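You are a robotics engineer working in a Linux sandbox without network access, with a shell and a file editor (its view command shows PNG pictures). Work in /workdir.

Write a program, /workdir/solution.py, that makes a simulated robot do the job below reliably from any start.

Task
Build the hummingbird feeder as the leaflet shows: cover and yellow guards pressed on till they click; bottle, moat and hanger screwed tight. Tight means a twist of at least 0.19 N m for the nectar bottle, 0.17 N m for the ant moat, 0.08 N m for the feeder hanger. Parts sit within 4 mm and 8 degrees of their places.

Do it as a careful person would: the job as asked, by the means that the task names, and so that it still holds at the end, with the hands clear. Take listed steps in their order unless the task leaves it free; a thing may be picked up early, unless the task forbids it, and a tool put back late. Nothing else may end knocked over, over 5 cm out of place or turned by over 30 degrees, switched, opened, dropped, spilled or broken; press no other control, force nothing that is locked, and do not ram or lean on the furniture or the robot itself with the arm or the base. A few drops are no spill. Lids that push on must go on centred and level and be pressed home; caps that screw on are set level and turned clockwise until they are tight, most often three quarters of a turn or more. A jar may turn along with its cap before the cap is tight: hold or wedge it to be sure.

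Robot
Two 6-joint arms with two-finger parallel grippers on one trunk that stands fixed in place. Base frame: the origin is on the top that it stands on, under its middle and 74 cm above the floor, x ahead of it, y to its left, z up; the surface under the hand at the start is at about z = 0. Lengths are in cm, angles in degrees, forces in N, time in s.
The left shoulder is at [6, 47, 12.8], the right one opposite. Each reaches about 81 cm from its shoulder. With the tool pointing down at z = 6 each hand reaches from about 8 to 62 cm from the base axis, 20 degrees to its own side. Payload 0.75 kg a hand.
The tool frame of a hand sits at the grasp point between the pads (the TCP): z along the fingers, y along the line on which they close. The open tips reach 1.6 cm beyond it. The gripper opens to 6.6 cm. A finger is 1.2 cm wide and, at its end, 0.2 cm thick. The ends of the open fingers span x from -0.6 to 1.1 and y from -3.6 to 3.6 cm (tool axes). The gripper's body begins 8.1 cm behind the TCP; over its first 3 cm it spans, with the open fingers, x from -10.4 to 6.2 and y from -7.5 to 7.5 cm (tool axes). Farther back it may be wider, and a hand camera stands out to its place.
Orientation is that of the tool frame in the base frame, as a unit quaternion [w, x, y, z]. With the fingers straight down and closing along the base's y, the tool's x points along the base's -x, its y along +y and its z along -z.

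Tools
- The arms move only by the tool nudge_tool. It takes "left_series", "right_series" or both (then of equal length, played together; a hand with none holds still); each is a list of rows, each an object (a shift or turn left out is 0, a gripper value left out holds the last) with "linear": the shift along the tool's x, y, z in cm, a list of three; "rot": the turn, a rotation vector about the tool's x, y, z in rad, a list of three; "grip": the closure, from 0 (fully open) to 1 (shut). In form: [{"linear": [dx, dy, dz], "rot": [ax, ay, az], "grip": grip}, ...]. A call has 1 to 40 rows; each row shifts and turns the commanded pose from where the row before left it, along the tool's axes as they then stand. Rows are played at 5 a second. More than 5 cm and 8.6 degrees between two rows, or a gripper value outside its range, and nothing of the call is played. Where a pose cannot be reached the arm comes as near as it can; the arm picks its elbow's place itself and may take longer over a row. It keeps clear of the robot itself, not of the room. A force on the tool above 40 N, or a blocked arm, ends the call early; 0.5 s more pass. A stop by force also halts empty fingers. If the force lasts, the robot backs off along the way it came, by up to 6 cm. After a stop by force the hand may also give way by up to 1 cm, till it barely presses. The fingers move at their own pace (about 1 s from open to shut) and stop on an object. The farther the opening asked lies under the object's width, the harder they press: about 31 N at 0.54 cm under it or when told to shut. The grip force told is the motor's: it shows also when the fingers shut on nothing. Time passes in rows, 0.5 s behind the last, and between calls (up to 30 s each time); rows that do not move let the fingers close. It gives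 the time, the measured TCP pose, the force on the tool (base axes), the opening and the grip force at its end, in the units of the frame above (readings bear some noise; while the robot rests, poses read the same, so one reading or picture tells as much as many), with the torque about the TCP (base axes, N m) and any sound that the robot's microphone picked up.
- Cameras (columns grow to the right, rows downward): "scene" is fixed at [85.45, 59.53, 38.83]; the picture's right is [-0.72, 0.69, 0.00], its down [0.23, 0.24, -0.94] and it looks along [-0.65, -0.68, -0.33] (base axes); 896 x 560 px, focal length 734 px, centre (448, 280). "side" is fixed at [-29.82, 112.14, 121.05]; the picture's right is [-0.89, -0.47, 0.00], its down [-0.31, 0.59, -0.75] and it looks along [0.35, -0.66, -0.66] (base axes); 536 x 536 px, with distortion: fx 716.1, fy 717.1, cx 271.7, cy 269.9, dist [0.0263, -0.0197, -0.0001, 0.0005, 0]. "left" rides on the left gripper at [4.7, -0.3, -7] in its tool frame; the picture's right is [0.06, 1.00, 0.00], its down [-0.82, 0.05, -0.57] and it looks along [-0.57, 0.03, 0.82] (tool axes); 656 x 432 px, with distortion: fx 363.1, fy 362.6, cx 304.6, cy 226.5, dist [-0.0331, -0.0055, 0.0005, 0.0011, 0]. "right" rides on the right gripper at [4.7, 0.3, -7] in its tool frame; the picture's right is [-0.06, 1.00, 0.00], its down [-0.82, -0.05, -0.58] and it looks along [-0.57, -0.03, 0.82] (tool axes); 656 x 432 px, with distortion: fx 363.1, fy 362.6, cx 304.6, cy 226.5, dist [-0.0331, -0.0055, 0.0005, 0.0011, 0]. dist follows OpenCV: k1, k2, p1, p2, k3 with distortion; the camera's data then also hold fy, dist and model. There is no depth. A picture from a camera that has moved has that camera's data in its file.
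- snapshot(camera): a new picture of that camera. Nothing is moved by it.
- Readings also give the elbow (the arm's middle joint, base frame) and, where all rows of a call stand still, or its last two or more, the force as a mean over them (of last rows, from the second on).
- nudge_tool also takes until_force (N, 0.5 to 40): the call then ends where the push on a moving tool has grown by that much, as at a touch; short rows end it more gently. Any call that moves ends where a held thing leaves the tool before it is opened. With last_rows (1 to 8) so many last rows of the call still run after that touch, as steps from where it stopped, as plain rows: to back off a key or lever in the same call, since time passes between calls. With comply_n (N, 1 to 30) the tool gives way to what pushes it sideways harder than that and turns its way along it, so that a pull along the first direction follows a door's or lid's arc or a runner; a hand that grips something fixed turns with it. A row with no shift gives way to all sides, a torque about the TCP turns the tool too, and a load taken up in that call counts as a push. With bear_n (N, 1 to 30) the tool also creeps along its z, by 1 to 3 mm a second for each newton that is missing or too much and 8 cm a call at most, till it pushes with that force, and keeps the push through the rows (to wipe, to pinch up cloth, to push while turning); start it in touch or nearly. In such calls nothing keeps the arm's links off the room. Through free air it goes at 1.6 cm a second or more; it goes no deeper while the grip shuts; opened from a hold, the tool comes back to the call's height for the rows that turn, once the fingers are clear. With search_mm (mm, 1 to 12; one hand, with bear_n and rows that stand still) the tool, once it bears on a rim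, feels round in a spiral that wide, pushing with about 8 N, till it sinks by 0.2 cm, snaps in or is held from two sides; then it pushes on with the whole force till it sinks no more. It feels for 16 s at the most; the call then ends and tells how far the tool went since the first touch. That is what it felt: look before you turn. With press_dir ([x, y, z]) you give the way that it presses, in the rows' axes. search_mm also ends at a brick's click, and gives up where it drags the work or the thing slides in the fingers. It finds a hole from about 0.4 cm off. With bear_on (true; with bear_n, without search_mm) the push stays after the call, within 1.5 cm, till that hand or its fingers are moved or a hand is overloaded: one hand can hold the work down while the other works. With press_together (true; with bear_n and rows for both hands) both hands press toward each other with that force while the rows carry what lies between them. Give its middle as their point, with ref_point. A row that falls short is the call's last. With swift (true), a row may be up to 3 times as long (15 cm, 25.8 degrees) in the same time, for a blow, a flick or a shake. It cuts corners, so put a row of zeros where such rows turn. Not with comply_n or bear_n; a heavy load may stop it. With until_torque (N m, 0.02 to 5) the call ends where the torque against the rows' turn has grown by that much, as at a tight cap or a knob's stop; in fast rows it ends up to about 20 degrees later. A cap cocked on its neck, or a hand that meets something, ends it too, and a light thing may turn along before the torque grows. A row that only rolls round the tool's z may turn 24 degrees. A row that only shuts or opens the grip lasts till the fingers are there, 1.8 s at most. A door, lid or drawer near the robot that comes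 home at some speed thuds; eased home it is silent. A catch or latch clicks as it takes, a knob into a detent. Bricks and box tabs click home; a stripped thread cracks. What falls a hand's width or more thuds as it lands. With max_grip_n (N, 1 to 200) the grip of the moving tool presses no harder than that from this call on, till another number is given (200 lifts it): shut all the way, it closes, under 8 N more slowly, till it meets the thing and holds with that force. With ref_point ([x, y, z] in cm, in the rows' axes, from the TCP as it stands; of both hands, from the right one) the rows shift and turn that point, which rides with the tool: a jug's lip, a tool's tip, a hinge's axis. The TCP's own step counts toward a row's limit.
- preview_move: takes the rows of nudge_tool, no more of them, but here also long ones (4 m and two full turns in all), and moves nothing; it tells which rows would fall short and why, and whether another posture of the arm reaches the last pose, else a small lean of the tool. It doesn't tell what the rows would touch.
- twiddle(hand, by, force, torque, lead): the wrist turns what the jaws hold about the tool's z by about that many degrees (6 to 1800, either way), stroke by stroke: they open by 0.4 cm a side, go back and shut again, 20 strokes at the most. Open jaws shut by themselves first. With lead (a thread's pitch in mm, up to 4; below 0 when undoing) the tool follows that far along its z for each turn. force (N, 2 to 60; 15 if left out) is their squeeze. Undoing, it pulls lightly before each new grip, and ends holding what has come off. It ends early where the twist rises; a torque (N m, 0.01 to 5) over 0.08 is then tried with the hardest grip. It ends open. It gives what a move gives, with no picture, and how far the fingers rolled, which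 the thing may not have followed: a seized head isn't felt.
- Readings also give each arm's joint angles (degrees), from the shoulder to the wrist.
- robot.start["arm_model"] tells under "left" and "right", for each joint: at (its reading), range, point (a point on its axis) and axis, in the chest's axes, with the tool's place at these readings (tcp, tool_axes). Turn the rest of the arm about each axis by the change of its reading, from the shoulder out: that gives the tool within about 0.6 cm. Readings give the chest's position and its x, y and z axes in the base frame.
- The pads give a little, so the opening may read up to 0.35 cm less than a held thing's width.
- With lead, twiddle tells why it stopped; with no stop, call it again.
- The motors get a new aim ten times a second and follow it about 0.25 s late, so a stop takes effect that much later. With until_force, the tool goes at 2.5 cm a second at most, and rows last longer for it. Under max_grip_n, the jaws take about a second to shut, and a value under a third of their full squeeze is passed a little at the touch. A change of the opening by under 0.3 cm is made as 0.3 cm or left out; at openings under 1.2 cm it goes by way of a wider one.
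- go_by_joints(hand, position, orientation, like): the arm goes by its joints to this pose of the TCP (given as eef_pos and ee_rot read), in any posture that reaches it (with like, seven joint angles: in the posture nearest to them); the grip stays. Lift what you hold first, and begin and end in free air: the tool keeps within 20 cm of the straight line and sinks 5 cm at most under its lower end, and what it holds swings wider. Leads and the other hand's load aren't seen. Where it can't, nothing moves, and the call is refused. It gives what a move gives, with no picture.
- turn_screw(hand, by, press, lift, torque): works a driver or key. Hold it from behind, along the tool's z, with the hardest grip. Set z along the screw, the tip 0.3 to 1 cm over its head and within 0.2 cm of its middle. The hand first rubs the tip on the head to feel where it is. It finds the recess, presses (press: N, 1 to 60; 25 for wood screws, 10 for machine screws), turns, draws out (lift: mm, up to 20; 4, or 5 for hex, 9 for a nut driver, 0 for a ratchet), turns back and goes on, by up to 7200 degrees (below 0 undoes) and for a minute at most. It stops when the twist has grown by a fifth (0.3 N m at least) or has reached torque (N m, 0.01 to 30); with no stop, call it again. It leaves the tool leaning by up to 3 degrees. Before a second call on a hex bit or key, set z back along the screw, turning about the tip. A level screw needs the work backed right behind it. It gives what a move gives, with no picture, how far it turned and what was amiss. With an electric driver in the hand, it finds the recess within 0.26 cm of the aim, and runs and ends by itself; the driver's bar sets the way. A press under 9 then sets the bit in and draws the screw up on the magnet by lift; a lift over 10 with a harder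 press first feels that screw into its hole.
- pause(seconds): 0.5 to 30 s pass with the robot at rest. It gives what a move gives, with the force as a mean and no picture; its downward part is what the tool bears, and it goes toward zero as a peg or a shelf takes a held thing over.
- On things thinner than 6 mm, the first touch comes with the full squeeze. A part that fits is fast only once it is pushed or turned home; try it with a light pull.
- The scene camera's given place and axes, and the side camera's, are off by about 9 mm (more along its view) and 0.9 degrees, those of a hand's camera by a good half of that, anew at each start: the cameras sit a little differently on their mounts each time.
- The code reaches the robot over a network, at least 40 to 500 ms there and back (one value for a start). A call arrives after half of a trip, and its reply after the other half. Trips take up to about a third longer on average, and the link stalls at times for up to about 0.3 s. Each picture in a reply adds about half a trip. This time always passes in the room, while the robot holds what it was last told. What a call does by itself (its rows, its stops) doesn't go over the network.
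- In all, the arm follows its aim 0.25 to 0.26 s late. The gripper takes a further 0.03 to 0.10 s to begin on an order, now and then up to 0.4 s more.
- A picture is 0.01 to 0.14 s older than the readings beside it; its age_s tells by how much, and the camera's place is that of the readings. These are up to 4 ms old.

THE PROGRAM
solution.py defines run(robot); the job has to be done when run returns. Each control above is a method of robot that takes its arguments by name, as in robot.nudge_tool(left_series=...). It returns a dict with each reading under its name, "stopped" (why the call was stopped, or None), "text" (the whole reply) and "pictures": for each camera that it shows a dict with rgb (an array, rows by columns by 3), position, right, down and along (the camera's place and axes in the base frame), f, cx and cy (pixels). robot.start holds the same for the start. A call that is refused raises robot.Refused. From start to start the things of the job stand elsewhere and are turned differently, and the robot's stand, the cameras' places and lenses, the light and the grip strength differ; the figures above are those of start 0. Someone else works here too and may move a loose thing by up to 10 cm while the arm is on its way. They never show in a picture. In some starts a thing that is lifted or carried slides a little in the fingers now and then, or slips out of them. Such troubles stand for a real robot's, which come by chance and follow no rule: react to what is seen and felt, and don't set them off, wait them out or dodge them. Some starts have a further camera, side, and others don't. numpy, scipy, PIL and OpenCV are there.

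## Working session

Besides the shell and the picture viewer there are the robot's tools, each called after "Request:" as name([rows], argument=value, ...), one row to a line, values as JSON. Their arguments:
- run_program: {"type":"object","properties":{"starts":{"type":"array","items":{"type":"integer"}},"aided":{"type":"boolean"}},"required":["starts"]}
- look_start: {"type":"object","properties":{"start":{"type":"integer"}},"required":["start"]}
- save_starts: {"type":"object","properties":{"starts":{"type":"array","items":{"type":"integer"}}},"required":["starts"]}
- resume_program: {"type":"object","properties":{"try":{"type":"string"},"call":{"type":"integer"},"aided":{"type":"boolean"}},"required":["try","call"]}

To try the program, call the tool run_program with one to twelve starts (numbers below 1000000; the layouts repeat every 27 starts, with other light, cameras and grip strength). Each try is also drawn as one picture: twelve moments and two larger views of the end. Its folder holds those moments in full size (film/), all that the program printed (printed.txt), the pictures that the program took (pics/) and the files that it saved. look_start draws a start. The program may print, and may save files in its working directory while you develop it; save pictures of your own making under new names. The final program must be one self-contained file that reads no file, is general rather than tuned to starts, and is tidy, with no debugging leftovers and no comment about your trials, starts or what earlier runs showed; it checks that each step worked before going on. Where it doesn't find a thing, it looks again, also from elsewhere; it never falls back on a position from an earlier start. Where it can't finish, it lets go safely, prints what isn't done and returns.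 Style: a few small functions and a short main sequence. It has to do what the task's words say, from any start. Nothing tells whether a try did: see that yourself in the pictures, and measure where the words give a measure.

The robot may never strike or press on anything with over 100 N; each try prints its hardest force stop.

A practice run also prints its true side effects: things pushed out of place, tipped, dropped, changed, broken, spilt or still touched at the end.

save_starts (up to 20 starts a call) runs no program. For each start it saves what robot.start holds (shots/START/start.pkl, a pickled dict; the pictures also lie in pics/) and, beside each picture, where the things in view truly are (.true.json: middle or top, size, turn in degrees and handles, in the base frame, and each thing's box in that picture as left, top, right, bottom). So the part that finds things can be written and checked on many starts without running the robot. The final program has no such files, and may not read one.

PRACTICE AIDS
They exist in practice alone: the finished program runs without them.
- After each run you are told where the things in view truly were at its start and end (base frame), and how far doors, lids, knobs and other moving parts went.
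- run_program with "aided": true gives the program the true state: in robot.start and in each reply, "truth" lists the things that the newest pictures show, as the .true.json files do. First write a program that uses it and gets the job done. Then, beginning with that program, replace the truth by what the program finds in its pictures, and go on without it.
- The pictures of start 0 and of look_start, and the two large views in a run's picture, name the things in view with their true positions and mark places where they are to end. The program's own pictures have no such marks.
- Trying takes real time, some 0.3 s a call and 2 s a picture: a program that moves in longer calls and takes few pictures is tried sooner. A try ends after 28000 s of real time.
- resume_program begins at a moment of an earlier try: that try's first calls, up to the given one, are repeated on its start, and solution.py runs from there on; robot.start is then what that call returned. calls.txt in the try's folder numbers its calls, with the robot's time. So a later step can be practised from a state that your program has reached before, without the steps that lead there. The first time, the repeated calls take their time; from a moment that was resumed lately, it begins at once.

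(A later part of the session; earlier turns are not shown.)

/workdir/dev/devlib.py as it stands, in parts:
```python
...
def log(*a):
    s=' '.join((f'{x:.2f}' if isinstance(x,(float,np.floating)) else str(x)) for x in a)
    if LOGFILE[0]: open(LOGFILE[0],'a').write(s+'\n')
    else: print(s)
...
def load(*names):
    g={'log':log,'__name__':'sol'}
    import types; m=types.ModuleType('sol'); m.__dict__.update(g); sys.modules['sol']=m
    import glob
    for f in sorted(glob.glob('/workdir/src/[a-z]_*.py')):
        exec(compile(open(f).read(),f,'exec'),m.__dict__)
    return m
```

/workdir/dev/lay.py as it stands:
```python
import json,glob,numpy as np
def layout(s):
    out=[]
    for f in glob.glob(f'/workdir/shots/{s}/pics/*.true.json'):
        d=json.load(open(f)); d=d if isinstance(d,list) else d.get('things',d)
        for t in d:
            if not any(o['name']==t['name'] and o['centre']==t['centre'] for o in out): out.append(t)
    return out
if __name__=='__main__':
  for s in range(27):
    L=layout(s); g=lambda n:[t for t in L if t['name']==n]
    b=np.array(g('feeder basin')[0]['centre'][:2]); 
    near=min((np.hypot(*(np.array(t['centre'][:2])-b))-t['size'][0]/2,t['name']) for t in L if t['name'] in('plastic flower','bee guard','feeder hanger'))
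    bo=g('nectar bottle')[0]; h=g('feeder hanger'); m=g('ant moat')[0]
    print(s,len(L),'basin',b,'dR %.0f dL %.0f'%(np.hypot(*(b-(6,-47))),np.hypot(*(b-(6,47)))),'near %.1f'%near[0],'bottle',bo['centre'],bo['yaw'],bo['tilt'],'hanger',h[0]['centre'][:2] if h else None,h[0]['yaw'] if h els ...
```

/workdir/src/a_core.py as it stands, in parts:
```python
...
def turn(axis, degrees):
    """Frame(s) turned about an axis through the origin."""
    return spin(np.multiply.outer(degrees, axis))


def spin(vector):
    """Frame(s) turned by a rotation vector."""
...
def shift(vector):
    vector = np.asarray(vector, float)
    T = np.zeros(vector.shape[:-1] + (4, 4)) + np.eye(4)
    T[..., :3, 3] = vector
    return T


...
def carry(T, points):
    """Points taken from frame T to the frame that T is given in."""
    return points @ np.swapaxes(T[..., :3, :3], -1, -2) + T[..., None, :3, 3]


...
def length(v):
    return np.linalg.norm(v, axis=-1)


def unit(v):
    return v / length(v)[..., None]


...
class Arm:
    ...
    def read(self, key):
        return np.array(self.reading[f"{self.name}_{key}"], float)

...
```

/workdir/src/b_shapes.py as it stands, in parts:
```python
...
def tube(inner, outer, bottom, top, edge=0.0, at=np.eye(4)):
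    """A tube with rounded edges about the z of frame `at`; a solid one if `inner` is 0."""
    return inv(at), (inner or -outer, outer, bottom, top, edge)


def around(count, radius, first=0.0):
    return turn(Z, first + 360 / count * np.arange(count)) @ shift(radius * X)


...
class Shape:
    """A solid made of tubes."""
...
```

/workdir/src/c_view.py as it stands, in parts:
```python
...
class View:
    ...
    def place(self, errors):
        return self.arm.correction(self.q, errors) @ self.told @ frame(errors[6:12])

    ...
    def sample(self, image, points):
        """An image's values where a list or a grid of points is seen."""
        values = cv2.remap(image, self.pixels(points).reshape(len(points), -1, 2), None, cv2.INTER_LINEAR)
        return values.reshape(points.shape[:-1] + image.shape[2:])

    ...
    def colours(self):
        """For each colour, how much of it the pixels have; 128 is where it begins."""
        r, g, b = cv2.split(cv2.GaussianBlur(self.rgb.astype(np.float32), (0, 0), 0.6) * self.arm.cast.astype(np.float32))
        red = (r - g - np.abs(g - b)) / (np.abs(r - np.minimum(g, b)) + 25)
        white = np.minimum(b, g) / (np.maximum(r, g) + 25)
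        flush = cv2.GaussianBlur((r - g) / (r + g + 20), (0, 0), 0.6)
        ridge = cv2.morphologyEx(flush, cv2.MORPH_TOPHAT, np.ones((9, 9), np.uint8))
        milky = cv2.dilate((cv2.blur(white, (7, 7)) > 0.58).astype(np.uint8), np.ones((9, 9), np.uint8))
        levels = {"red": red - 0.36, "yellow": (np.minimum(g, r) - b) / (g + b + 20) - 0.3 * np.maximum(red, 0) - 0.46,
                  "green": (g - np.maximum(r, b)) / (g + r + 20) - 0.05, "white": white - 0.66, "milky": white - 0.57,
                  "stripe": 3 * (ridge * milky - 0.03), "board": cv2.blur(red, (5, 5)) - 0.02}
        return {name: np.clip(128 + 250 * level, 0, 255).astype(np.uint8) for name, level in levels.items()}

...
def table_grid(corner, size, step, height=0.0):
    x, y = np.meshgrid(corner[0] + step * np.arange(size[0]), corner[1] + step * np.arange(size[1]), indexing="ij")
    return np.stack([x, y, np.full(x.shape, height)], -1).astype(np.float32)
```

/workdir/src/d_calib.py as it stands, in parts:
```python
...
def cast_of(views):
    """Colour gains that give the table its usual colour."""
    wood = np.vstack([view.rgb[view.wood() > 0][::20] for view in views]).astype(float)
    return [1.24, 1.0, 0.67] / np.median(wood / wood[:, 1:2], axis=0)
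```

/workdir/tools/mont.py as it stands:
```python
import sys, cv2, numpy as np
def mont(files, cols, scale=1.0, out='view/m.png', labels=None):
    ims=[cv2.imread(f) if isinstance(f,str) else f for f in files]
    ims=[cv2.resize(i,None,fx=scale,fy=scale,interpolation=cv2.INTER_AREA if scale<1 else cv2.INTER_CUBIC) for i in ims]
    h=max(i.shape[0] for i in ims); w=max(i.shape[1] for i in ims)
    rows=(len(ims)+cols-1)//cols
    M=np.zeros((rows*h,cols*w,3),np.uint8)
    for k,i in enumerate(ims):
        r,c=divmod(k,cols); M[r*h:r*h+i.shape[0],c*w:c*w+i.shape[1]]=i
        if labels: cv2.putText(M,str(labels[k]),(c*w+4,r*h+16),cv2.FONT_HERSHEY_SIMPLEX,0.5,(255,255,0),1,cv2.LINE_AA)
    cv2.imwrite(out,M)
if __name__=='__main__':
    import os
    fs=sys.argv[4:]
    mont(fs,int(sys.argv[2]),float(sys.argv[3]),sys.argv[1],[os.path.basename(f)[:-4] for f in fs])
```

View /workdir/view/m.png

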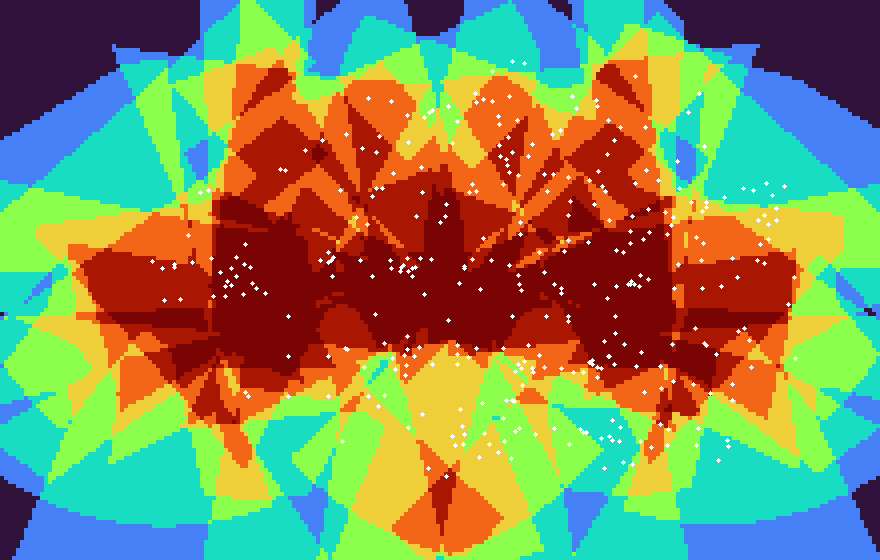

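Request:
run_program(starts=[27,28,29,30,31,32,33,34,35,36,37,38], aided=true)

```text
start 27: the program ran to its end; ended at 84 s after 81 calls; force stops 0; side effects: none; picture: runs/007_start27/film.png
truly, at the start (base frame, cm): feeder basin middle [29.5, -3.5, 1.5], turned -90.0 degrees; perch ring middle [28.4, -23.7, 0.8], turned -83.0 degrees; plastic flower middle [8.8, -0.9, 0.8], turned -61.0 degrees; plastic flower middle [30.2, 23.9, 1.5], turned -89.0 degrees; plastic flower middle [21.9, 16.1, 1.5], turned 48.0 degrees; plastic flower middle [12.1, -7.6, 0.8], turned 31.0 degrees; feeder cover middle [44.5, -14.0, 1.6], turned -90.0 degrees; bee guard middle [36.4, 37.3, 0.8], turned 127.0 degrees; bee guard middle [24.3, 28.4, 1.5], turned -4.0 degrees; bee guard middle [19.1, 3.7, 0.8], turned 107.0 degrees; bee guard middle [39.4, -4.5, 0.8], turned -81.0 degrees; nectar bottle middle [50.5, 16.3, 2.7], turned -98.0 degrees; ant moat middle [39.5, 21.2, 2.7], turned -90.0 degrees; feeder hanger middle [48.3, 2.9, 1.1], turned 153.0 degrees; bottle board middle [39.5, 20.0, 1.2], turned -90.0 degrees; flower board middle [26.7, 20.6, 0.8], turned -89.0 degrees
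truly, at the end (base frame, cm): feeder basin middle [29.5, -3.5, 1.5], turned -90.0 degrees; perch ring middle [28.4, -23.7, 0.8], turned -83.0 degrees; plastic flower middle [8.8, -0.9, 0.8], turned -61.0 degrees; plastic flower middle [30.2, 23.9, 1.5], turned -89.0 degrees; plastic flower middle [21.9, 16.1, 1.5], turned 48.0 degrees; plastic flower middle [12.1, -7.6, 0.8], turned 31.0 degrees; feeder cover middle [44.5, -14.0, 1.6], turned -90.0 degrees; bee guard middle [36.4, 37.3, 0.8], turned 127.0 degrees; bee guard middle [24.3, 28.4, 1.5], turned -4.0 degrees; bee guard middle [19.1, 3.7, 0.8], turned 107.0 degrees; bee guard middle [39.4, -4.5, 0.8], turned -81.0 degrees; nectar bottle middle [50.5, 16.3, 2.7], turned -98.0 degrees; ant moat middle [39.5, 21.2, 2.7], turned -90.0 degrees; feeder hanger middle [48.3, 2.9, 1.1], turned 153.0 degrees; flower board middle [26.7, 20.6, 0.8], turned -89.0 degrees; bottle board middle [39.5, 20.0, 1.2], turned -90.0 degrees
0.8016630338815527 0.8155873426181344 81

start 28: the program ran to its end; ended at 88 s after 81 calls; force stops 0; side effects: none; picture: runs/007_start28/film.png
truly, at the start (base frame, cm): feeder basin middle [27.2, -13.3, 1.5], turned -91.0 degrees; perch ring middle [28.1, -33.2, 0.8], turned -89.0 degrees; plastic flower middle [18.9, 20.7, 0.8], turned -163.0 degrees; plastic flower middle [30.5, 14.3, 1.5], turned -90.0 degrees; plastic flower middle [26.6, 22.9, 1.5], turned 32.0 degrees; plastic flower middle [37.9, -6.9, 0.8], turned 76.0 degrees; feeder cover middle [44.5, -24.0, 1.6], turned -90.0 degrees; bee guard middle [9.7, -1.9, 0.8], turned -109.0 degrees; bee guard middle [28.6, -3.5, 0.8], turned -95.0 degrees; bee guard middle [11.8, -11.7, 0.8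], turned 131.0 degrees; bee guard middle [34.6, 13.3, 0.8], turned -152.0 degrees; nectar bottle middle [20.9, 33.3, 2.7], turned 42.0 degrees; ant moat middle [41.5, 11.7, 2.7], turned -91.0 degrees; feeder hanger middle [47.6, 21.6, 1.1], turned 160.0 degrees; flower board middle [27.0, 11.0, 0.8], turned -90.0 degrees; bottle board middle [41.5, 10.5, 1.2], turned -91.0 degrees
truly, at the end (base frame, cm): feeder basin middle [27.2, -13.3, 1.5], turned -91.0 degrees; perch ring middle [28.1, -33.2, 0.8], turned -89.0 degrees; plastic flower middle [18.9, 20.7, 0.8], turned -163.0 degrees; plastic flower middle [30.5, 14.3, 1.5], turned -90.0 degrees; plastic flower middle [26.6, 22.9, 1.5], turned 32.0 degrees; plastic flower middle [37.9, -6.9, 0.8], turned 76.0 degrees; feeder cover middle [44.5, -24.0, 1.6], turned -90.0 degrees; bee guard middle [9.7, -1.9, 0.8], turned -109.0 degrees; bee guard middle [28.6, -3.5, 0.8], turned -95.0 degrees; bee guard middle [11.8, -11.7, 0.8], turned 131.0 degrees; bee guard middle [34.6, 13.3, 0.8], turned -152.0 degrees; nectar bottle middle [20.9, 33.3, 2.7], turned 42.0 degrees; ant moat middle [41.5, 11.7, 2.7], turned -91.0 degrees; feeder hanger middle [47.6, 21.6, 1.1], turned 160.0 degrees; flower board middle [27.0, 11.0, 0.8], turned -90.0 degrees
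1.0177587241280137 1.03600781630116 81

start 29: the program ran to its end; ended at 91 s after 81 calls; force stops 0; side effects: none; picture: runs/007_start29/film.png
truly, at the start (base frame, cm): feeder basin middle [29.5, -3.5, 1.5], turned -90.0 degrees; perch ring middle [28.0, -24.5, 0.8], turned -71.0 degrees; plastic flower middle [8.3, 1.1, 0.8], turned 159.0 degrees; plastic flower middle [30.5, 24.3, 1.5], turned -90.0 degrees; plastic flower middle [24.3, 10.0, 1.5], turned 45.0 degrees; plastic flower middle [25.0, 16.1, 1.5], turned 121.0 degrees; feeder cover middle [44.5, -14.0, 1.6], turned -90.0 degrees; bee guard middle [22.6, 39.8, 0.8], turned -154.0 degrees; bee guard middle [41.9, -4.3, 0.8], turned -128.0 degrees; bee guard middle [22.0, 24.1, 1.5], turned -117.0 degrees; bee guard middle [29.7, 37.2, 0.8], turned -80.0 degrees; nectar bottle middle [49.3, 3.1, 2.7], turned 81.0 degrees; ant moat middle [40.0, 19.1, 2.7], turned -94.0 degrees; feeder hanger middle [14.1, -7.9, 1.1], turned -54.0 degrees; bottle board middle [39.9, 17.9, 1.2], turned -94.0 degrees; flower board middle [27.0, 21.0, 0.8], turned -90.0 degrees
truly, at the end (base frame, cm): feeder basin middle [29.5, -3.5, 1.5], turned -90.0 degrees; perch ring middle [28.0, -24.5, 0.8], turned -71.0 degrees; plastic flower middle [8.3, 1.1, 0.8], turned 159.0 degrees; plastic flower middle [30.5, 24.3, 1.5], turned -90.0 degrees; plastic flower middle [24.3, 10.0, 1.5], turned 45.0 degrees; plastic flower middle [25.0, 16.1, 1.5], turned 121.0 degrees; feeder cover middle [44.5, -14.0, 1.6], turned -90.0 degrees; bee guard middle [22.6, 39.8, 0.8], turned -154.0 degrees; bee guard middle [41.9, -4.3, 0.8], turned -128.0 degrees; bee guard middle [22.0, 24.1, 1.5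], turned -117.0 degrees; bee guard middle [29.7, 37.2, 0.8], turned -80.0 degrees; nectar bottle middle [49.3, 3.1, 2.7], turned 81.0 degrees; ant moat middle [40.0, 19.1, 2.7], turned -94.0 degrees; feeder hanger middle [14.1, -7.9, 1.1], turned -54.0 degrees; flower board middle [27.0, 21.0, 0.8], turned -90.0 degrees; bottle board middle [39.9, 17.9, 1.2], turned -94.0 degrees
0.826718870184594 0.8142891016602715 81

start 30: the program ran to its end; ended at 110 s after 81 calls; force stops 0; side effects: none; picture: runs/007_start30/film.png
truly, at the start (base frame, cm): feeder basin middle [22.0, -2.9, 1.5], turned -71.0 degrees; perch ring middle [25.6, -24.3, 0.8], turned -98.0 degrees; plastic flower middle [17.6, 18.7, 1.5], turned -168.0 degrees; plastic flower middle [25.4, 23.8, 1.5], turned -88.0 degrees; plastic flower middle [26.6, 12.4, 1.5], turned 167.0 degrees; plastic flower middle [22.5, 42.0, 0.8], turned -148.0 degrees; feeder cover middle [39.5, -14.0, 1.6], turned -90.0 degrees; bee guard middle [8.5, 17.1, 0.8], turned -124.0 degrees; bee guard middle [4.6, 24.4, 0.8], turned 162.0 degrees; bee guard middle [45.2, 9.3, 0.8], turned -64.0 degrees; bee guard middle [22.2, 29.2, 1.5], turned 138.0 degrees; nectar bottle middle [38.2, 2.2, 2.7], turned -101.0 degrees; ant moat middle [36.7, 21.9, 2.7], turned -81.0 degrees; feeder hanger middle [36.1, 38.0, 1.1], turned 2.0 degrees; bird feeder leaflet middle [58.9, 1.7, 13.3], turned -87.0 degrees; bottle board middle [36.8, 20.7, 1.2], turned -81.0 degrees
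truly, at the end (base frame, cm): feeder basin middle [22.0, -2.9, 1.5], turned -71.0 degrees; perch ring middle [25.6, -24.3, 0.8], turned -98.0 degrees; plastic flower middle [17.6, 18.7, 1.5], turned -168.0 degrees; plastic flower middle [25.4, 23.8, 1.5], turned -88.0 degrees; plastic flower middle [26.6, 12.4, 1.5], turned 167.0 degrees; plastic flower middle [22.5, 42.0, 0.8], turned -148.0 degrees; feeder cover middle [39.5, -14.0, 1.6], turned -90.0 degrees; bee guard middle [8.5, 17.1, 0.8], turned -124.0 degrees; bee guard middle [4.6, 24.4, 0.8], turned 162.0 degrees; bee guard middle [45.2, 9.3, 0.8], turned -64.0 degrees; bee guard middle [22.2, 29.2, 1.5], turned 138.0 degrees; nectar bottle middle [38.2, 2.2, 2.7], turned -101.0 degrees; ant moat middle [36.7, 21.9, 2.7], turned -81.0 degrees; feeder hanger middle [36.1, 38.0, 1.1], turned 2.0 degrees; flower board middle [22.1, 20.4, 0.8], turned -88.0 degrees; bottle board middle [36.8, 20.7, 1.2], turned -81.0 degrees
0.8005784004701373 0.7960355035085239 81

start 31: the program ran to its end; ended at 115 s after 81 calls; force stops 0; side effects: none; picture: runs/007_start31/film.png
truly, at the start (base frame, cm): feeder basin middle [29.5, -3.5, 1.5], turned -90.0 degrees; perch ring middle [31.1, -23.0, 0.8], turned -74.0 degrees; plastic flower middle [10.9, 22.5, 0.8], turned -173.0 degrees; plastic flower middle [30.8, 24.9, 1.5], turned -90.0 degrees; plastic flower middle [16.7, -5.8, 0.8], turned -83.0 degrees; plastic flower middle [50.7, 1.9, 0.8], turned 94.0 degrees; feeder cover middle [44.5, -14.0, 1.6], turned -90.0 degrees; bee guard middle [14.9, 8.3, 0.8], turned 60.0 degrees; bee guard middle [48.6, 32.3, 0.8], turned -157.0 degrees; bee guard middle [18.9, 4.6, 0.8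], turned -82.0 degrees; bee guard middle [46.2, 2.6, 0.8], turned -82.0 degrees; nectar bottle middle [41.0, 11.5, 7.4], turned -90.0 degrees; ant moat middle [41.0, 20.2, 2.7], turned -90.0 degrees; feeder hanger middle [48.6, 14.3, 1.1], turned 43.0 degrees; bottle board middle [41.0, 19.0, 1.2], turned -90.0 degrees; flower board middle [27.3, 21.6, 0.8], turned -90.0 degrees
truly, at the end (base frame, cm): feeder basin middle [29.5, -3.5, 1.5], turned -90.0 degrees; perch ring middle [31.1, -23.0, 0.8], turned -74.0 degrees; plastic flower middle [10.9, 22.5, 0.8], turned -173.0 degrees; plastic flower middle [30.8, 24.9, 1.5], turned -90.0 degrees; plastic flower middle [16.7, -5.8, 0.8], turned -83.0 degrees; plastic flower middle [50.7, 1.9, 0.8], turned 94.0 degrees; feeder cover middle [44.5, -14.0, 1.6], turned -90.0 degrees; bee guard middle [14.9, 8.3, 0.8], turned 60.0 degrees; bee guard middle [48.6, 32.3, 0.8], turned -157.0 degrees; bee guard middle [18.9, 4.6, 0.8], turned -82.0 degrees; bee guard middle [46.2, 2.6, 0.8], turned -82.0 degrees; nectar bottle middle [41.0, 11.5, 7.4], turned -90.0 degrees; ant moat middle [41.0, 20.2, 2.7], turned -90.0 degrees; feeder hanger middle [48.6, 14.3, 1.1], turned 43.0 degrees; flower board middle [27.3, 21.6, 0.8], turned -90.0 degrees; bottle board middle [41.0, 19.0, 1.2], turned -90.0 degrees
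0.9200573694814386 0.9100750878499828 81

start 32: the program ran to its end; ended at 115 s after 81 calls; force stops 0; side effects: none; picture: runs/007_start32/film.png
truly, at the start (base frame, cm): feeder basin middle [27.5, -13.6, 1.5], turned -95.0 degrees; perch ring middle [28.4, -33.1, 0.8], turned -86.0 degrees; plastic flower middle [18.9, 13.4, 1.1], turned -82.0 degrees; plastic flower middle [30.5, 14.3, 1.5], turned -90.0 degrees; plastic flower middle [38.7, -11.6, 0.8], turned 71.0 degrees; plastic flower middle [27.4, 4.0, 1.5], turned 50.0 degrees; feeder cover middle [44.5, -24.0, 1.6], turned -90.0 degrees; bee guard middle [7.3, -9.0, 0.8], turned 64.0 degrees; bee guard middle [14.5, 11.0, 0.8], turned -59.0 degrees; bee guard middle [49.3, 11.9, 0.8], turned 85.0 degrees; bee guard middle [12.6, -14.7, 0.8], turned 130.0 degrees; nectar bottle middle [50.6, 2.9, 2.7], turned 1.0 degrees; ant moat middle [41.3, 9.4, 2.7], turned -92.0 degrees; feeder hanger middle [40.8, 27.5, 1.1], turned 59.0 degrees; bottle board middle [41.3, 8.2, 1.2], turned -92.0 degrees; flower board middle [27.0, 11.0, 0.8], turned -90.0 degrees
truly, at the end (base frame, cm): feeder basin middle [27.5, -13.6, 1.5], turned -95.0 degrees; perch ring middle [28.4, -33.1, 0.8], turned -86.0 degrees; plastic flower middle [18.9, 13.4, 1.1], turned -82.0 degrees; plastic flower middle [30.5, 14.3, 1.5], turned -90.0 degrees; plastic flower middle [38.7, -11.6, 0.8], turned 71.0 degrees; plastic flower middle [27.4, 4.0, 1.5], turned 50.0 degrees; feeder cover middle [44.5, -24.0, 1.6], turned -90.0 degrees; bee guard middle [7.3, -9.0, 0.8], turned 64.0 degrees; bee guard middle [14.5, 11.0, 0.8], turned -59.0 degrees; bee guard middle [49.3, 11.9, 0.8], turned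 85.0 degrees; bee guard middle [12.6, -14.7, 0.8], turned 130.0 degrees; nectar bottle middle [50.6, 2.9, 2.7], turned 1.0 degrees; ant moat middle [41.3, 9.4, 2.7], turned -92.0 degrees; feeder hanger middle [40.8, 27.5, 1.1], turned 59.0 degrees; flower board middle [27.0, 11.0, 0.8], turned -90.0 degrees
0.9884286127990043 0.9926683014904653 81

start 33: the program ran to its end; ended at 95 s after 81 calls; force stops 0; side effects: none; picture: runs/007_start33/film.png
truly, at the start (base frame, cm): feeder basin middle [27.3, -2.4, 1.5], turned -97.0 degrees; perch ring middle [29.1, -27.4, 0.8], turned -82.0 degrees; plastic flower middle [12.2, 8.6, 0.8], turned -148.0 degrees; plastic flower middle [30.5, 24.3, 1.5], turned -90.0 degrees; plastic flower middle [31.3, 10.2, 1.5], turned 58.0 degrees; plastic flower middle [22.5, 21.2, 1.5], turned 134.0 degrees; feeder cover middle [44.5, -14.0, 1.6], turned -90.0 degrees; bee guard middle [39.3, 34.5, 0.8], turned -151.0 degrees; bee guard middle [44.2, 33.8, 0.8], turned 135.0 degrees; bee guard middle [22.8, 10.1, 1.5], turned -21.0 degrees; bee guard middle [17.5, 27.3, 0.8], turned 22.0 degrees; nectar bottle middle [45.0, 9.0, 7.4], turned -153.0 degrees; ant moat middle [42.2, 19.7, 2.7], turned -91.0 degrees; feeder hanger middle [23.0, 41.0, 1.1], turned -31.0 degrees; bottle board middle [42.2, 18.5, 1.2], turned -91.0 degrees; flower board middle [27.0, 21.0, 0.8], turned -90.0 degrees
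truly, at the end (base frame, cm): feeder basin middle [27.3, -2.4, 1.5], turned -97.0 degrees; perch ring middle [29.1, -27.4, 0.8], turned -82.0 degrees; plastic flower middle [12.2, 8.6, 0.8], turned -148.0 degrees; plastic flower middle [30.5, 24.3, 1.5], turned -90.0 degrees; plastic flower middle [31.3, 10.2, 1.5], turned 58.0 degrees; plastic flower middle [22.5, 21.2, 1.5], turned 134.0 degrees; feeder cover middle [44.5, -14.0, 1.6], turned -90.0 degrees; bee guard middle [39.3, 34.5, 0.8], turned -151.0 degrees; bee guard middle [44.2, 33.8, 0.8], turned 135.0 degrees; bee guard middle [22.8, 10.1, 1.5], turned -21.0 degrees; bee guard middle [17.5, 27.3, 0.8], turned 22.0 degrees; nectar bottle middle [45.0, 9.0, 7.4], turned -153.0 degrees; ant moat middle [42.2, 19.7, 2.7], turned -91.0 degrees; feeder hanger middle [23.0, 41.0, 1.1], turned -31.0 degrees; flower board middle [27.0, 21.0, 0.8], turned -90.0 degrees; bottle board middle [42.2, 18.5, 1.2], turned -91.0 degrees
0.7364164689662694 0.7394088946862092 81

start 34: the program ran to its end; ended at 101 s after 81 calls; force stops 0; side effects: none; picture: runs/007_start34/film.png
truly, at the start (base frame, cm): feeder basin middle [28.4, -3.1, 1.5], turned -94.0 degrees; perch ring middle [31.8, -24.6, 0.8], turned -98.0 degrees; plastic flower middle [50.0, 35.9, 0.8], turned -42.0 degrees; plastic flower middle [29.9, 26.1, 1.5], turned -85.0 degrees; plastic flower middle [10.1, 21.2, 0.8], turned -125.0 degrees; plastic flower middle [32.9, 43.6, 0.8], turned 68.0 degrees; feeder cover middle [44.5, -14.0, 1.6], turned -90.0 degrees; bee guard middle [50.9, 26.4, 0.8], turned 138.0 degrees; bee guard middle [15.2, 29.7, 0.8], turned 127.0 degrees; bee guard middle [10.2, 2.2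, 0.8], turned 85.0 degrees; bee guard middle [40.7, -4.2, 0.8], turned -73.0 degrees; nectar bottle middle [40.6, -0.9, 2.7], turned -115.0 degrees; ant moat middle [40.9, 19.7, 2.7], turned -85.0 degrees; feeder hanger middle [42.7, 29.2, 1.8], turned 22.0 degrees; flower board middle [26.7, 22.5, 0.8], turned -85.0 degrees; bottle board middle [41.0, 18.5, 1.2], turned -85.0 degrees
truly, at the end (base frame, cm): feeder basin middle [28.4, -3.1, 1.5], turned -94.0 degrees; perch ring middle [31.8, -24.6, 0.8], turned -98.0 degrees; plastic flower middle [50.0, 35.9, 0.8], turned -42.0 degrees; plastic flower middle [29.9, 26.1, 1.5], turned -85.0 degrees; plastic flower middle [10.1, 21.2, 0.8], turned -125.0 degrees; plastic flower middle [32.9, 43.6, 0.8], turned 68.0 degrees; feeder cover middle [44.5, -14.0, 1.6], turned -90.0 degrees; bee guard middle [50.9, 26.4, 0.8], turned 138.0 degrees; bee guard middle [15.2, 29.7, 0.8], turned 127.0 degrees; bee guard middle [10.2, 2.2, 0.8], turned 85.0 degrees; bee guard middle [40.7, -4.2, 0.8], turned -73.0 degrees; nectar bottle middle [40.6, -0.9, 2.7], turned -115.0 degrees; ant moat middle [40.9, 19.7, 2.7], turned -85.0 degrees; feeder hanger middle [42.7, 29.2, 1.8], turned 22.0 degrees; flower board middle [26.7, 22.5, 0.8], turned -85.0 degrees; bottle board middle [41.0, 18.5, 1.2], turned -85.0 degrees
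0.6839102762423337 0.7047895286525047 81

start 35: the program ran to its end; ended at 100 s after 81 calls; force stops 0; side effects: none; picture: runs/007_start35/film.png
truly, at the start (base frame, cm): feeder basin middle [27.5, -10.0, 1.5], turned -74.0 degrees; perch ring middle [27.8, -31.0, 0.8], turned -106.0 degrees; plastic flower middle [16.8, 13.0, 0.8], turned 93.0 degrees; plastic flower middle [30.5, 19.3, 1.5], turned -90.0 degrees; plastic flower middle [11.3, 15.2, 0.8], turned -57.0 degrees; plastic flower middle [49.5, 1.5, 0.8], turned -162.0 degrees; feeder cover middle [44.5, -19.0, 1.6], turned -90.0 degrees; bee guard middle [12.9, 1.6, 0.8], turned 84.0 degrees; bee guard middle [20.6, 0.8, 0.8], turned 40.0 degrees; bee guard middle [27.6, 32.7, 0.8], turned -85.0 degrees; bee guard middle [48.9, 9.4, 0.8], turned 19.0 degrees; nectar bottle middle [38.1, 29.0, 2.7], turned 128.0 degrees; ant moat middle [41.0, 15.2, 2.7], turned -90.0 degrees; feeder hanger middle [41.2, -5.6, 1.1], turned -33.0 degrees; flower board middle [27.0, 16.0, 0.8], turned -90.0 degrees; bottle board middle [41.0, 14.0, 1.2], turned -90.0 degrees
truly, at the end (base frame, cm): feeder basin middle [27.5, -10.0, 1.5], turned -74.0 degrees; perch ring middle [27.8, -31.0, 0.8], turned -106.0 degrees; plastic flower middle [16.8, 13.0, 0.8], turned 93.0 degrees; plastic flower middle [30.5, 19.3, 1.5], turned -90.0 degrees; plastic flower middle [11.3, 15.2, 0.8], turned -57.0 degrees; plastic flower middle [49.5, 1.5, 0.8], turned -162.0 degrees; feeder cover middle [44.5, -19.0, 1.6], turned -90.0 degrees; bee guard middle [12.9, 1.6, 0.8], turned 84.0 degrees; bee guard middle [20.6, 0.8, 0.8], turned 40.0 degrees; bee guard middle [27.6, 32.7, 0.8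], turned -85.0 degrees; bee guard middle [48.9, 9.4, 0.8], turned 19.0 degrees; nectar bottle middle [38.1, 29.0, 2.7], turned 128.0 degrees; ant moat middle [41.0, 15.2, 2.7], turned -90.0 degrees; feeder hanger middle [41.2, -5.6, 1.1], turned -33.0 degrees; flower board middle [27.0, 16.0, 0.8], turned -90.0 degrees; bottle board middle [41.0, 14.0, 1.2], turned -90.0 degrees
0.6578886660803438 0.6546329205558562 81

start 36: the program ran to its end; ended at 88 s after 81 calls; force stops 0; side effects: none; picture: runs/007_start36/film.png
truly, at the start (base frame, cm): feeder basin middle [27.4, -1.1, 1.5], turned -90.0 degrees; perch ring middle [32.1, -26.8, 0.8], turned -99.0 degrees; plastic flower middle [18.3, 43.0, 0.8], turned 112.0 degrees; plastic flower middle [29.4, 25.0, 1.5], turned -92.0 degrees; plastic flower middle [31.7, 15.2, 1.5], turned 126.0 degrees; plastic flower middle [13.0, 11.6, 0.8], turned -165.0 degrees; feeder cover middle [44.5, -14.0, 1.6], turned -90.0 degrees; bee guard middle [7.0, 8.7, 0.8], turned -137.0 degrees; bee guard middle [12.5, 21.8, 0.8], turned 84.0 degrees; bee guard middle [38.7, -4.1, 0.8], turned 51.0 degrees; bee guard middle [24.1, 26.2, 1.5], turned -87.0 degrees; nectar bottle middle [40.9, 38.9, 2.7], turned -50.0 degrees; ant moat middle [41.5, 17.9, 2.7], turned -80.0 degrees; feeder hanger middle [27.9, 40.5, 1.1], turned -29.0 degrees; flower board middle [25.8, 21.8, 0.8], turned -92.0 degrees; bottle board middle [41.7, 16.8, 1.2], turned -80.0 degrees
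truly, at the end (base frame, cm): feeder basin middle [27.4, -1.1, 1.5], turned -90.0 degrees; perch ring middle [32.1, -26.8, 0.8], turned -99.0 degrees; plastic flower middle [18.3, 43.0, 0.8], turned 112.0 degrees; plastic flower middle [29.4, 25.0, 1.5], turned -92.0 degrees; plastic flower middle [31.7, 15.2, 1.5], turned 126.0 degrees; plastic flower middle [13.0, 11.6, 0.8], turned -165.0 degrees; feeder cover middle [44.5, -14.0, 1.6], turned -90.0 degrees; bee guard middle [7.0, 8.7, 0.8], turned -137.0 degrees; bee guard middle [12.5, 21.8, 0.8], turned 84.0 degrees; bee guard middle [38.7, -4.1, 0.8], turned 51.0 degrees; bee guard middle [24.1, 26.2, 1.5], turned -87.0 degrees; nectar bottle middle [40.9, 38.9, 2.7], turned -50.0 degrees; ant moat middle [41.5, 17.9, 2.7], turned -80.0 degrees; feeder hanger middle [27.9, 40.5, 1.1], turned -29.0 degrees; flower board middle [25.8, 21.8, 0.8], turned -92.0 degrees; bottle board middle [41.7, 16.8, 1.2], turned -80.0 degrees
0.8560977710610106 0.8287495929706648 81

start 37: the program ran to its end; ended at 89 s after 81 calls; force stops 0; side effects: none; picture: runs/007_start37/film.png
truly, at the start (base frame, cm): feeder basin middle [27.3, -4.1, 1.5], turned -87.0 degrees; perch ring middle [28.6, -26.1, 0.8], turned -86.0 degrees; plastic flower middle [8.3, 19.7, 0.8], turned -22.0 degrees; plastic flower middle [30.5, 23.6, 1.5], turned -87.0 degrees; plastic flower middle [27.6, 6.4, 0.8], turned 148.0 degrees; plastic flower middle [14.3, 20.9, 0.8], turned -161.0 degrees; feeder cover middle [44.5, -14.0, 1.6], turned -90.0 degrees; bee guard middle [50.8, 36.0, 0.8], turned 58.0 degrees; bee guard middle [27.5, 39.7, 0.8], turned -119.0 degrees; bee guard middle [10.5, 7.4, 0.8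], turned 81.0 degrees; bee guard middle [48.1, 27.6, 0.8], turned -59.0 degrees; nectar bottle middle [48.5, 9.9, 2.7], turned -10.0 degrees; ant moat middle [41.0, 20.2, 2.7], turned -90.0 degrees; feeder hanger middle [37.9, 33.0, 1.1], turned 143.0 degrees; flower board middle [27.2, 20.1, 0.8], turned -87.0 degrees; bottle board middle [41.0, 19.0, 1.2], turned -90.0 degrees
truly, at the end (base frame, cm): feeder basin middle [27.3, -4.1, 1.5], turned -87.0 degrees; perch ring middle [28.6, -26.1, 0.8], turned -86.0 degrees; plastic flower middle [8.3, 19.7, 0.8], turned -22.0 degrees; plastic flower middle [30.5, 23.6, 1.5], turned -87.0 degrees; plastic flower middle [27.6, 6.4, 0.8], turned 148.0 degrees; plastic flower middle [14.3, 20.9, 0.8], turned -161.0 degrees; feeder cover middle [44.5, -14.0, 1.6], turned -90.0 degrees; bee guard middle [50.8, 36.0, 0.8], turned 58.0 degrees; bee guard middle [27.5, 39.7, 0.8], turned -119.0 degrees; bee guard middle [10.5, 7.4, 0.8], turned 81.0 degrees; bee guard middle [48.1, 27.6, 0.8], turned -59.0 degrees; nectar bottle middle [48.5, 9.9, 2.7], turned -10.0 degrees; ant moat middle [41.0, 20.2, 2.7], turned -90.0 degrees; feeder hanger middle [37.9, 33.0, 1.1], turned 143.0 degrees; flower board middle [27.2, 20.1, 0.8], turned -87.0 degrees; bottle board middle [41.0, 19.0, 1.2], turned -90.0 degrees
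0.8563214500973837 0.8668554039214377 81

start 38: the program ran to its end; ended at 108 s after 81 calls; force stops 0; side effects: none; picture: runs/007_start38/film.png
truly, at the start (base frame, cm): feeder basin middle [27.5, -6.2, 1.5], turned -92.0 degrees; perch ring middle [27.3, -28.6, 0.8], turned -101.0 degrees; plastic flower middle [24.7, 32.0, 0.8], turned -173.0 degrees; plastic flower middle [30.5, 19.3, 1.5], turned -90.0 degrees; plastic flower middle [46.8, -2.2, 0.8], turned 171.0 degrees; plastic flower middle [23.9, 23.8, 1.5], turned 73.0 degrees; feeder cover middle [44.5, -19.0, 1.6], turned -90.0 degrees; bee guard middle [16.6, 8.7, 0.8], turned -176.0 degrees; bee guard middle [48.7, 17.6, 0.8], turned 144.0 degrees; bee guard middle [37.1, -4.1, 0.8], turned 164.0 degrees; bee guard middle [34.5, 21.9, 0.8], turned 137.0 degrees; nectar bottle middle [50.5, 6.2, 4.6], turned -101.0 degrees; ant moat middle [41.0, 15.2, 2.7], turned -90.0 degrees; feeder hanger middle [43.0, 31.7, 1.1], turned -15.0 degrees; flower board middle [27.0, 16.0, 0.8], turned -90.0 degrees; bottle board middle [41.0, 14.0, 1.2], turned -90.0 degrees
truly, at the end (base frame, cm): feeder basin middle [27.5, -6.2, 1.5], turned -92.0 degrees; perch ring middle [27.3, -28.6, 0.8], turned -101.0 degrees; plastic flower middle [24.7, 32.0, 0.8], turned -173.0 degrees; plastic flower middle [30.5, 19.3, 1.5], turned -90.0 degrees; plastic flower middle [46.8, -2.2, 0.8], turned 171.0 degrees; plastic flower middle [23.9, 23.8, 1.5], turned 73.0 degrees; feeder cover middle [44.5, -19.0, 1.6], turned -90.0 degrees; bee guard middle [16.6, 8.7, 0.8], turned -176.0 degrees; bee guard middle [48.7, 17.6, 0.8], turned 144.0 degrees; bee guard middle [37.1,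 -4.1, 0.8], turned 164.0 degrees; bee guard middle [34.5, 21.9, 0.8], turned 137.0 degrees; nectar bottle middle [50.5, 6.2, 4.6], turned -101.0 degrees; ant moat middle [41.0, 15.2, 2.7], turned -90.0 degrees; feeder hanger middle [43.0, 31.7, 1.1], turned -15.0 degrees; flower board middle [27.0, 16.0, 0.8], turned -90.0 degrees; bottle board middle [41.0, 14.0, 1.2], turned -90.0 degrees
0.8002712238823384 0.7928083754638107 81
```

```bash
cd /workdir; ls src runs | tr '\n' ' '; python3 - <<'E'
s=open('src/c_view.py').read()
s=s.replace('white = np.minimum(b, g) / (np.maximum(r, g) + 25)','white = np.minimum(b, g) / (np.maximum(r, g) + 12)')
s=s.replace('cv2.blur(white, (7, 7)) > 0.58','cv2.blur(white, (7, 7)) > 0.6')
s=s.replace('''"white": white - 0.66, "milky": white - 0.57,''','''"white": white - 0.66, "milky": white - 0.61,''')
s=s.replace('- 0.3 * np.maximum(red, 0) - 0.46','- 0.3 * np.maximum(red, 0) - 0.43').replace('cv2.blur(red, (5, 5)) - 0.02','cv2.blur(red, (5, 5)) + 0.0')
open('src/c_view.py','w').write(s)
E
cat > src/g_parts.py <<'E'
# ---------------------------------------------------------------- the feeder's parts

class Kind:
    """A sort of part. Its frame lies under its middle, with z up as it stands in the finished feeder."""

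    def __init__(self, name, looks, period, rests, grip, count=1):
        self.name, self.count = name, count
        self.looks = looks              # the shape that each of its colours has
        self.colour, self.shape = next(iter(looks.items()))
        self.period = period            # the turn after which it looks the same; 0 if it is round
        self.rests = rests              # the tilts at which it can lie
        self.grip = grip                # where the pads go: distance from the axis, height, width


BASIN = Kind("basin", {"red": Shape(tube(0, 6.5, 0, 0.6, 0.2), tube(5.4, 5.7, 0, 3.0, 0.1))}, 0, [0], (5.55, 2.2, 0.3))
RING = Kind("perch ring", {"green": Shape(
    tube(5.83, 6.34, 0, 1.5, 0.08), tube(8.0, 8.59, 0.47, 1.03, 0.26),
    *[tube(0, 0.22, -1, 1, 0, at @ shift(0.75 * Z) @ turn(Y, 90)) for at in around(4, 7.2)])}, 90, [0], (6.08, 1.1, 0.5))
NOZZLES = around(4, 5.02, 45)
COVER = Kind("cover", {"red": Shape(
    tube(0, 6.79, 0.47, 1.12, 0.18), tube(0, 5.3, 0, 1), tube(1.28, 1.9, 1, 3.0),
    *[tube(0, 0.4, 1, 3.25, 0.3, at) for at in NOZZLES])}, 90, [0], (0, 2.2, 3.8))
FLOWER = Kind("flower", {"white": Shape(
    tube(0.46, 0.85, 0, 1.1, 0.05), *[tube(0, 0.62, 0.85, 1.45, 0.08, at) for at in around(6, 1.08)])},
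    60, [0, 49, 180], (0, 1.15, 2.6), 4)
GUARD = Kind("bee guard", {"yellow": Shape(tube(0, 0.76, 0, 1.25, 0.05), tube(0, 0.76, 0.3, 1.6, 0.5))},
             0, [0, 90, 180], (0, 1.0, 1.6), 4)
BOTTLE = Kind("nectar bottle", {
    "milky": Shape(tube(0, 2.68, 2.6, 12.05, 1.8), tube(0, 1.22, 0, 4, 0.1), tube(0, 0.05, 11, 13.4)),
    "stripe": Shape(*[tube(2.62, 2.78, z - 0.08, z + 0.08, 0.08) for z in 5.07 + 1.565 * np.arange(4)]),
    "red": Shape(tube(0, 0.4, 12.2, 13.4, 0.1))}, 0, [0, 65, 90], (0, 8.0, 5.4))
MOAT = Kind("ant moat", {"red": Shape(tube(0, 2.61, 0, 2.7, 0.15), tube(0, 0.4, 2, 4.02, 0.1))},
            0, [0, 90, 155], (0, 1.6, 5.2))
HANGER = Kind("hanger", {"green": Shape(
    tube(0, 1.07, 0, 1.7, 0.1), tube(0.88, 1.4, -0.27, 0.27, 0.2, shift(3.03 * Z) @ turn(X, 90)))},
    180, [0, 90], (0, 1.0, 2.2))
KINDS = [BASIN, RING, COVER, FLOWER, GUARD, BOTTLE, MOAT, HANGER]


def middle_of(kind, T):
    return T[..., :3, :3] @ kind.shape.middle + T[..., :3, 3]


def lowest(kind, T):
    """The height of a part's lowest point."""
    return carry(T, kind.shape.rims)[..., 2].min(-1)
E
cat > src/h_find.py <<'E'
# ---------------------------------------------------------------- finding parts

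MAP_CORNER, MAP_SIZE, MAP_STEP = np.array([-2.0, -56.0]), (220, 374), 0.3


def votes(views, colour, height):
    """A map of the table: at each place, the share of the views that show a colour at that height."""
    grid = table_grid(MAP_CORNER, MAP_SIZE, MAP_STEP, height)
    seen, hits = np.zeros((2, *MAP_SIZE), np.float32)
    for view in views:
        weight = 1 / (1 + (((grid - view.eye.astype(np.float32)) ** 2).sum(-1) / 35 ** 2) ** 2)
        in_sight, coloured = view.share(colour, grid)
        seen, hits = seen + weight * in_sight, hits + weight * coloured
    return hits / (seen + 0.03)


def disc(radius):
    span = np.arange(-int(radius / MAP_STEP), int(radius / MAP_STEP) + 1) * MAP_STEP
    return (np.hypot(span, span[:, None]) <= radius).astype(np.float32)


def likely_places(kind, views, heights, allowed):
    """Places, best first, where a blot of the part's colour and size stands out."""
    radius = min(kind.shape.high[0], 8.6) * (1.3 if kind is HANGER else 1)
    found = []
    for height in heights:
        share = votes(views, kind.colour, height)
        total = [cv2.filter2D(share, -1, disc(r)) for r in (radius, radius + 0.3, radius + 1.2)]
        area = [disc(r).sum() for r in (radius, radius + 0.3, radius + 1.2)]
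        score = total[0] / area[0] - (0.4 if kind is BOTTLE else 1) * (total[2] - total[1]) / (area[2] - area[1])
        if kind is RING:
            score = 2 * cv2.filter2D(share, -1, disc(6.5) - np.pad(disc(5.6), 3)) / (disc(6.5).sum() - disc(5.6).sum()) - 1
        peaks = np.argwhere((score > 0.22) & (score == cv2.dilate(score, np.ones((7, 7)))))
        found += [(score[i, j], *(MAP_CORNER + MAP_STEP * np.array([i, j])), height) for i, j in peaks]
    places = []
    for _, *place in sorted(found, reverse=True):
        if allowed(np.array(place)) and all(length(np.subtract(place, other)) > radius for other in places):
            places.append(place)
    return np.array(places)


def showing(kind, views, T):
    """The share of the part that has its colour in these views, if it lies at T."""
    counts = np.zeros(2)
    for view in views:
        counts += np.sum(view.share(kind.colour, carry(T, kind.shape.inside)), axis=1)
    return counts[1] / (counts[0] + 10)


def resting_poses(kind, place):
    """Ways in which a part may lie with its middle at a place."""
    for tilt in kind.rests:
        upright = tilt % 180 == 0
        rolls = np.arange(0, kind.period or 1, min(kind.period / 3, 45) or 1)
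        for heading in [0] if upright else range(0, 360, 30 if kind is BOTTLE else 60):
            for roll in rolls if upright else rolls[::2]:
                yield shift(place) @ turn(Z, heading) @ turn(Y, tilt) @ turn(Z, roll) @ shift(-kind.shape.middle)


def resting_fit(kind, views, guess, reach=0.6, most=160):
    """Fits a part that lies still: one that stands upright stays so."""
    tilt = 0.1 if abs(guess[2, 2]) > 0.9999 else 15
    T, support = fit(kind.looks, views, guess, (2, 2, 1, tilt, tilt, 30), reach, most=most)
    return (level(kind, T) if tilt < 1 else T), support


def level(kind, T):
    """The pose turned about the part's middle till it stands exactly upright, or upside down."""
    axis = np.cross(T[:3, 2], np.sign(T[2, 2]) * Z)
    pivot = shift(middle_of(kind, T))
    return pivot @ spin(np.degrees(np.arcsin(length(axis))) * unit(axis + 1e-12)) @ inv(pivot) @ T


def pose_at(kind, views, place):
    """The best of the ways in which a part may lie near a place, and how much outline speaks for it."""
    views = sorted((v for v in views if v.share(kind.colour, place[None])[0][0]), key=lambda v: length(v.eye - place))[:6]
    reach = 1.5 if kind.shape.radius > 3 else 0.8
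    tried = [resting_fit(kind, views, guess, reach, most=25) for guess in resting_poses(kind, place)]
    tried = [resting_fit(kind, views, T, 0.4) for T, _ in sorted(tried, key=lambda t: -t[1])[:4]]
    scored = [(support * showing(kind, views, T) * (1.08 if T[2, 2] > 0.9999 else 1), T) for T, support in tried]
    return max(scored, key=lambda pair: pair[0]), views
E
cd dev; cat >> ov.py <<'E'
import glob
def T_(s):
    D=pickle.load(open(sorted(glob.glob(f'/workdir/runs/*_start{s}/tour.pkl'))[0],'rb'))
    for a in D['arms']: a.cast=cast_of([v for v in D['views'] if v.arm is a])
    return D
TN={'basin':'feeder basin','perch ring':'perch ring','cover':'feeder cover','flower':'plastic flower','bee guard':'bee guard','nectar bottle':'nectar bottle','ant moat':'ant moat','hanger':'feeder hanger'}
E
cat > a.py <<'E'
from ov import *
ims=[]
for s in (27,30,33,38):
    D=T_(s); t=time.time()
    m=[votes(D['views'],c,h) for c,h in (('red',1.5),('yellow',1),('green',1),('white',1.2),('milky',2.7),('board',.7),('white',.2))]; print(time.time()-t)
    ims+=[(np.clip(np.dstack([m[3],m[1]+m[2]+m[3],m[0]+m[1]+m[3]]),0,1)*255).astype(np.uint8),(np.dstack([m[4],m[5],m[6]])*255).astype(np.uint8)]
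mont(ims,4,1.25,'/workdir/view/m.png')
E
rm -f ../view/m.png; python3 a.py
```

```text
runs: 003_start7 004_start0 005_start0 005_start10 005_start5 006_start14 006_start6 007_start27 007_start28 007_start29 007_start30 007_start31 007_start32 007_start33 007_start34 007_start35 007_start36 007_start37 007_start38  src: a_core.py b_shapes.py c_view.py d_calib.py e_tour.py f_fit.py 1.7151367664337158
1.5607123374938965
1.3994665145874023
1.2063584327697754
```

View /workdir/view/m.png

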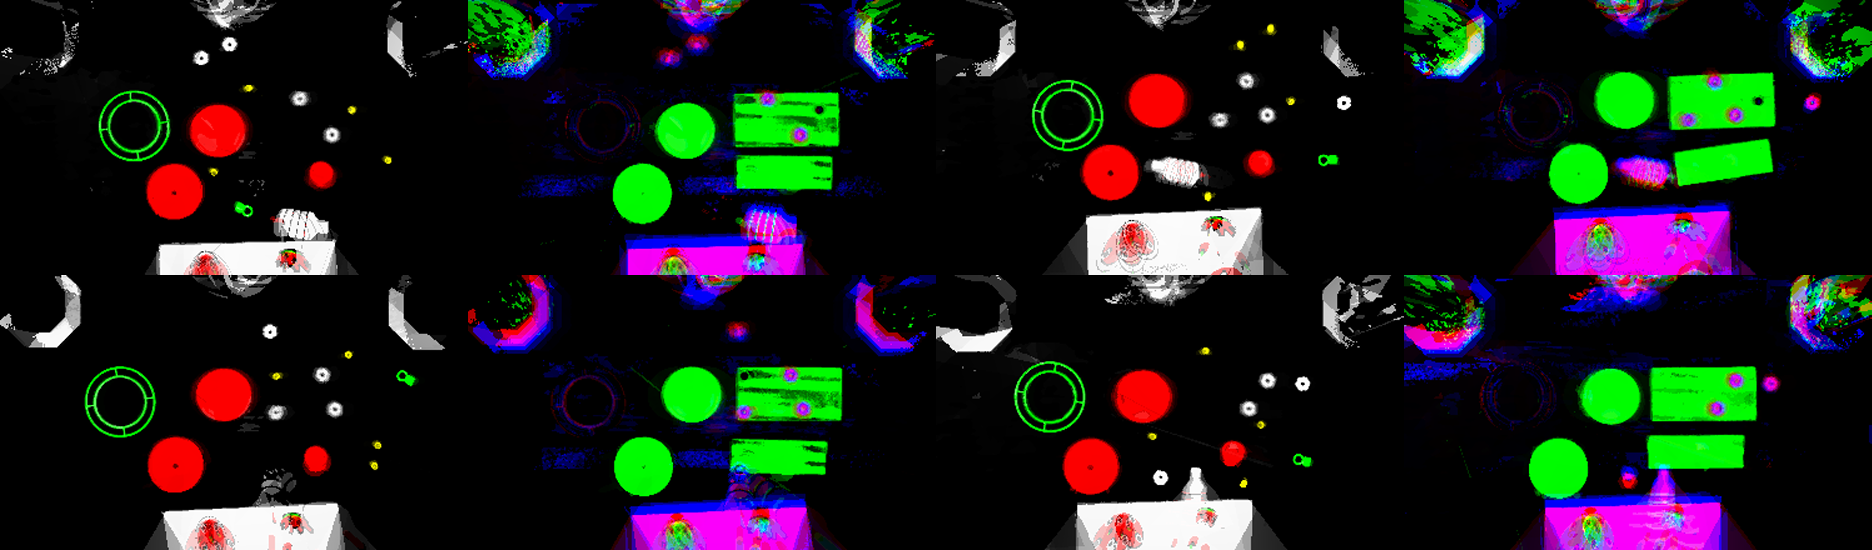

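```bash
cd /workdir/dev; cat > a.py <<'E'
from ov import *
import lay
for s in range(27):
    for t in lay.layout(s):
        if 'leaflet' in t['name']: print(s,t)
# plane sweep on the page
for s in (30,27):
    D=T_(s); vs=D['views']; best=[]
    G={id(v):(lambda g:g-cv2.GaussianBlur(g,(0,0),6))(np.log(cv2.GaussianBlur(v.rgb[...,1],(0,0),1).astype(np.float32)+20)) for v in vs}
    u,w=np.meshgrid(np.arange(-14,16,.3),np.arange(1,12,.3))
    def sc(x0,lean,yaw):
        F=shift((x0,0,0))@turn(Z,yaw)@turn(Y,lean); P=carry(F,np.stack([0*u,u,w],-1).reshape(-1,3)).reshape(*u.shape,3)
        a=np.array([v.sample(G[id(v)],P)*v.sample(v.clear,P) for v in vs]); return (a.sum(0)**2-(a**2).sum(0)).mean()
    from scipy.optimize import minimize
    c=max(((sc(x,l,y),x,l,y) for x in np.arange(46,59,.5) for l in (25,30,35,40) for y in (0,3)))
    r=minimize(lambda p:-sc(*p),c[1:],method='Nelder-Mead'); print(s,c,r.x,r.fun)
    m=votes(vs,'white',0.0); print([round(MAP_CORNER[0]+MAP_STEP*(120+np.argmax(m[120:,int((y+56)/.3)]>.5)),1) for y in (-15,-10,0,10,20)],[ (MAP_CORNER[1]+MAP_STEP*np.flatnonzero(m[int((r.x[0]+4)/.3)]>.5)[[0,-1]])])
E
python3 a.py | cut -c1-250
```

```text
18 {'name': 'bird feeder leaflet', 'centre': [54.5, 0.8, 13.3], 'size': [42.0, 19.3, 26.5], 'yaw': -91.0, 'tilt': 0, 'foot_top_z': [0.0, 26.5], 'box': [-1, 34, 211, 312]}
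21 {'name': 'bird feeder leaflet', 'centre': [53.6, -1.4, 13.3], 'size': [42.0, 19.3, 26.5], 'yaw': -89.0, 'tilt': 0, 'foot_top_z': [0.0, 26.5], 'box': [-1, 101, 130, 384]}
30 (np.float32(0.18283108), np.float64(49.0), 30, 3) [49.12 29.73  2.88] -0.18993797898292542
[np.float64(50.5), np.float64(50.5), np.float64(36.4), np.float64(49.3), np.float64(49.0)] [array([-20. ,  21.7])]
27 (np.float32(0.17301026), np.float64(56.5), 30, 3) [56.42 30.97  2.26] -0.1831495761871338
[np.float64(58.0), np.float64(57.7), np.float64(57.7), np.float64(57.1), np.float64(50.8)] [array([-17.6,  24.1])]
```

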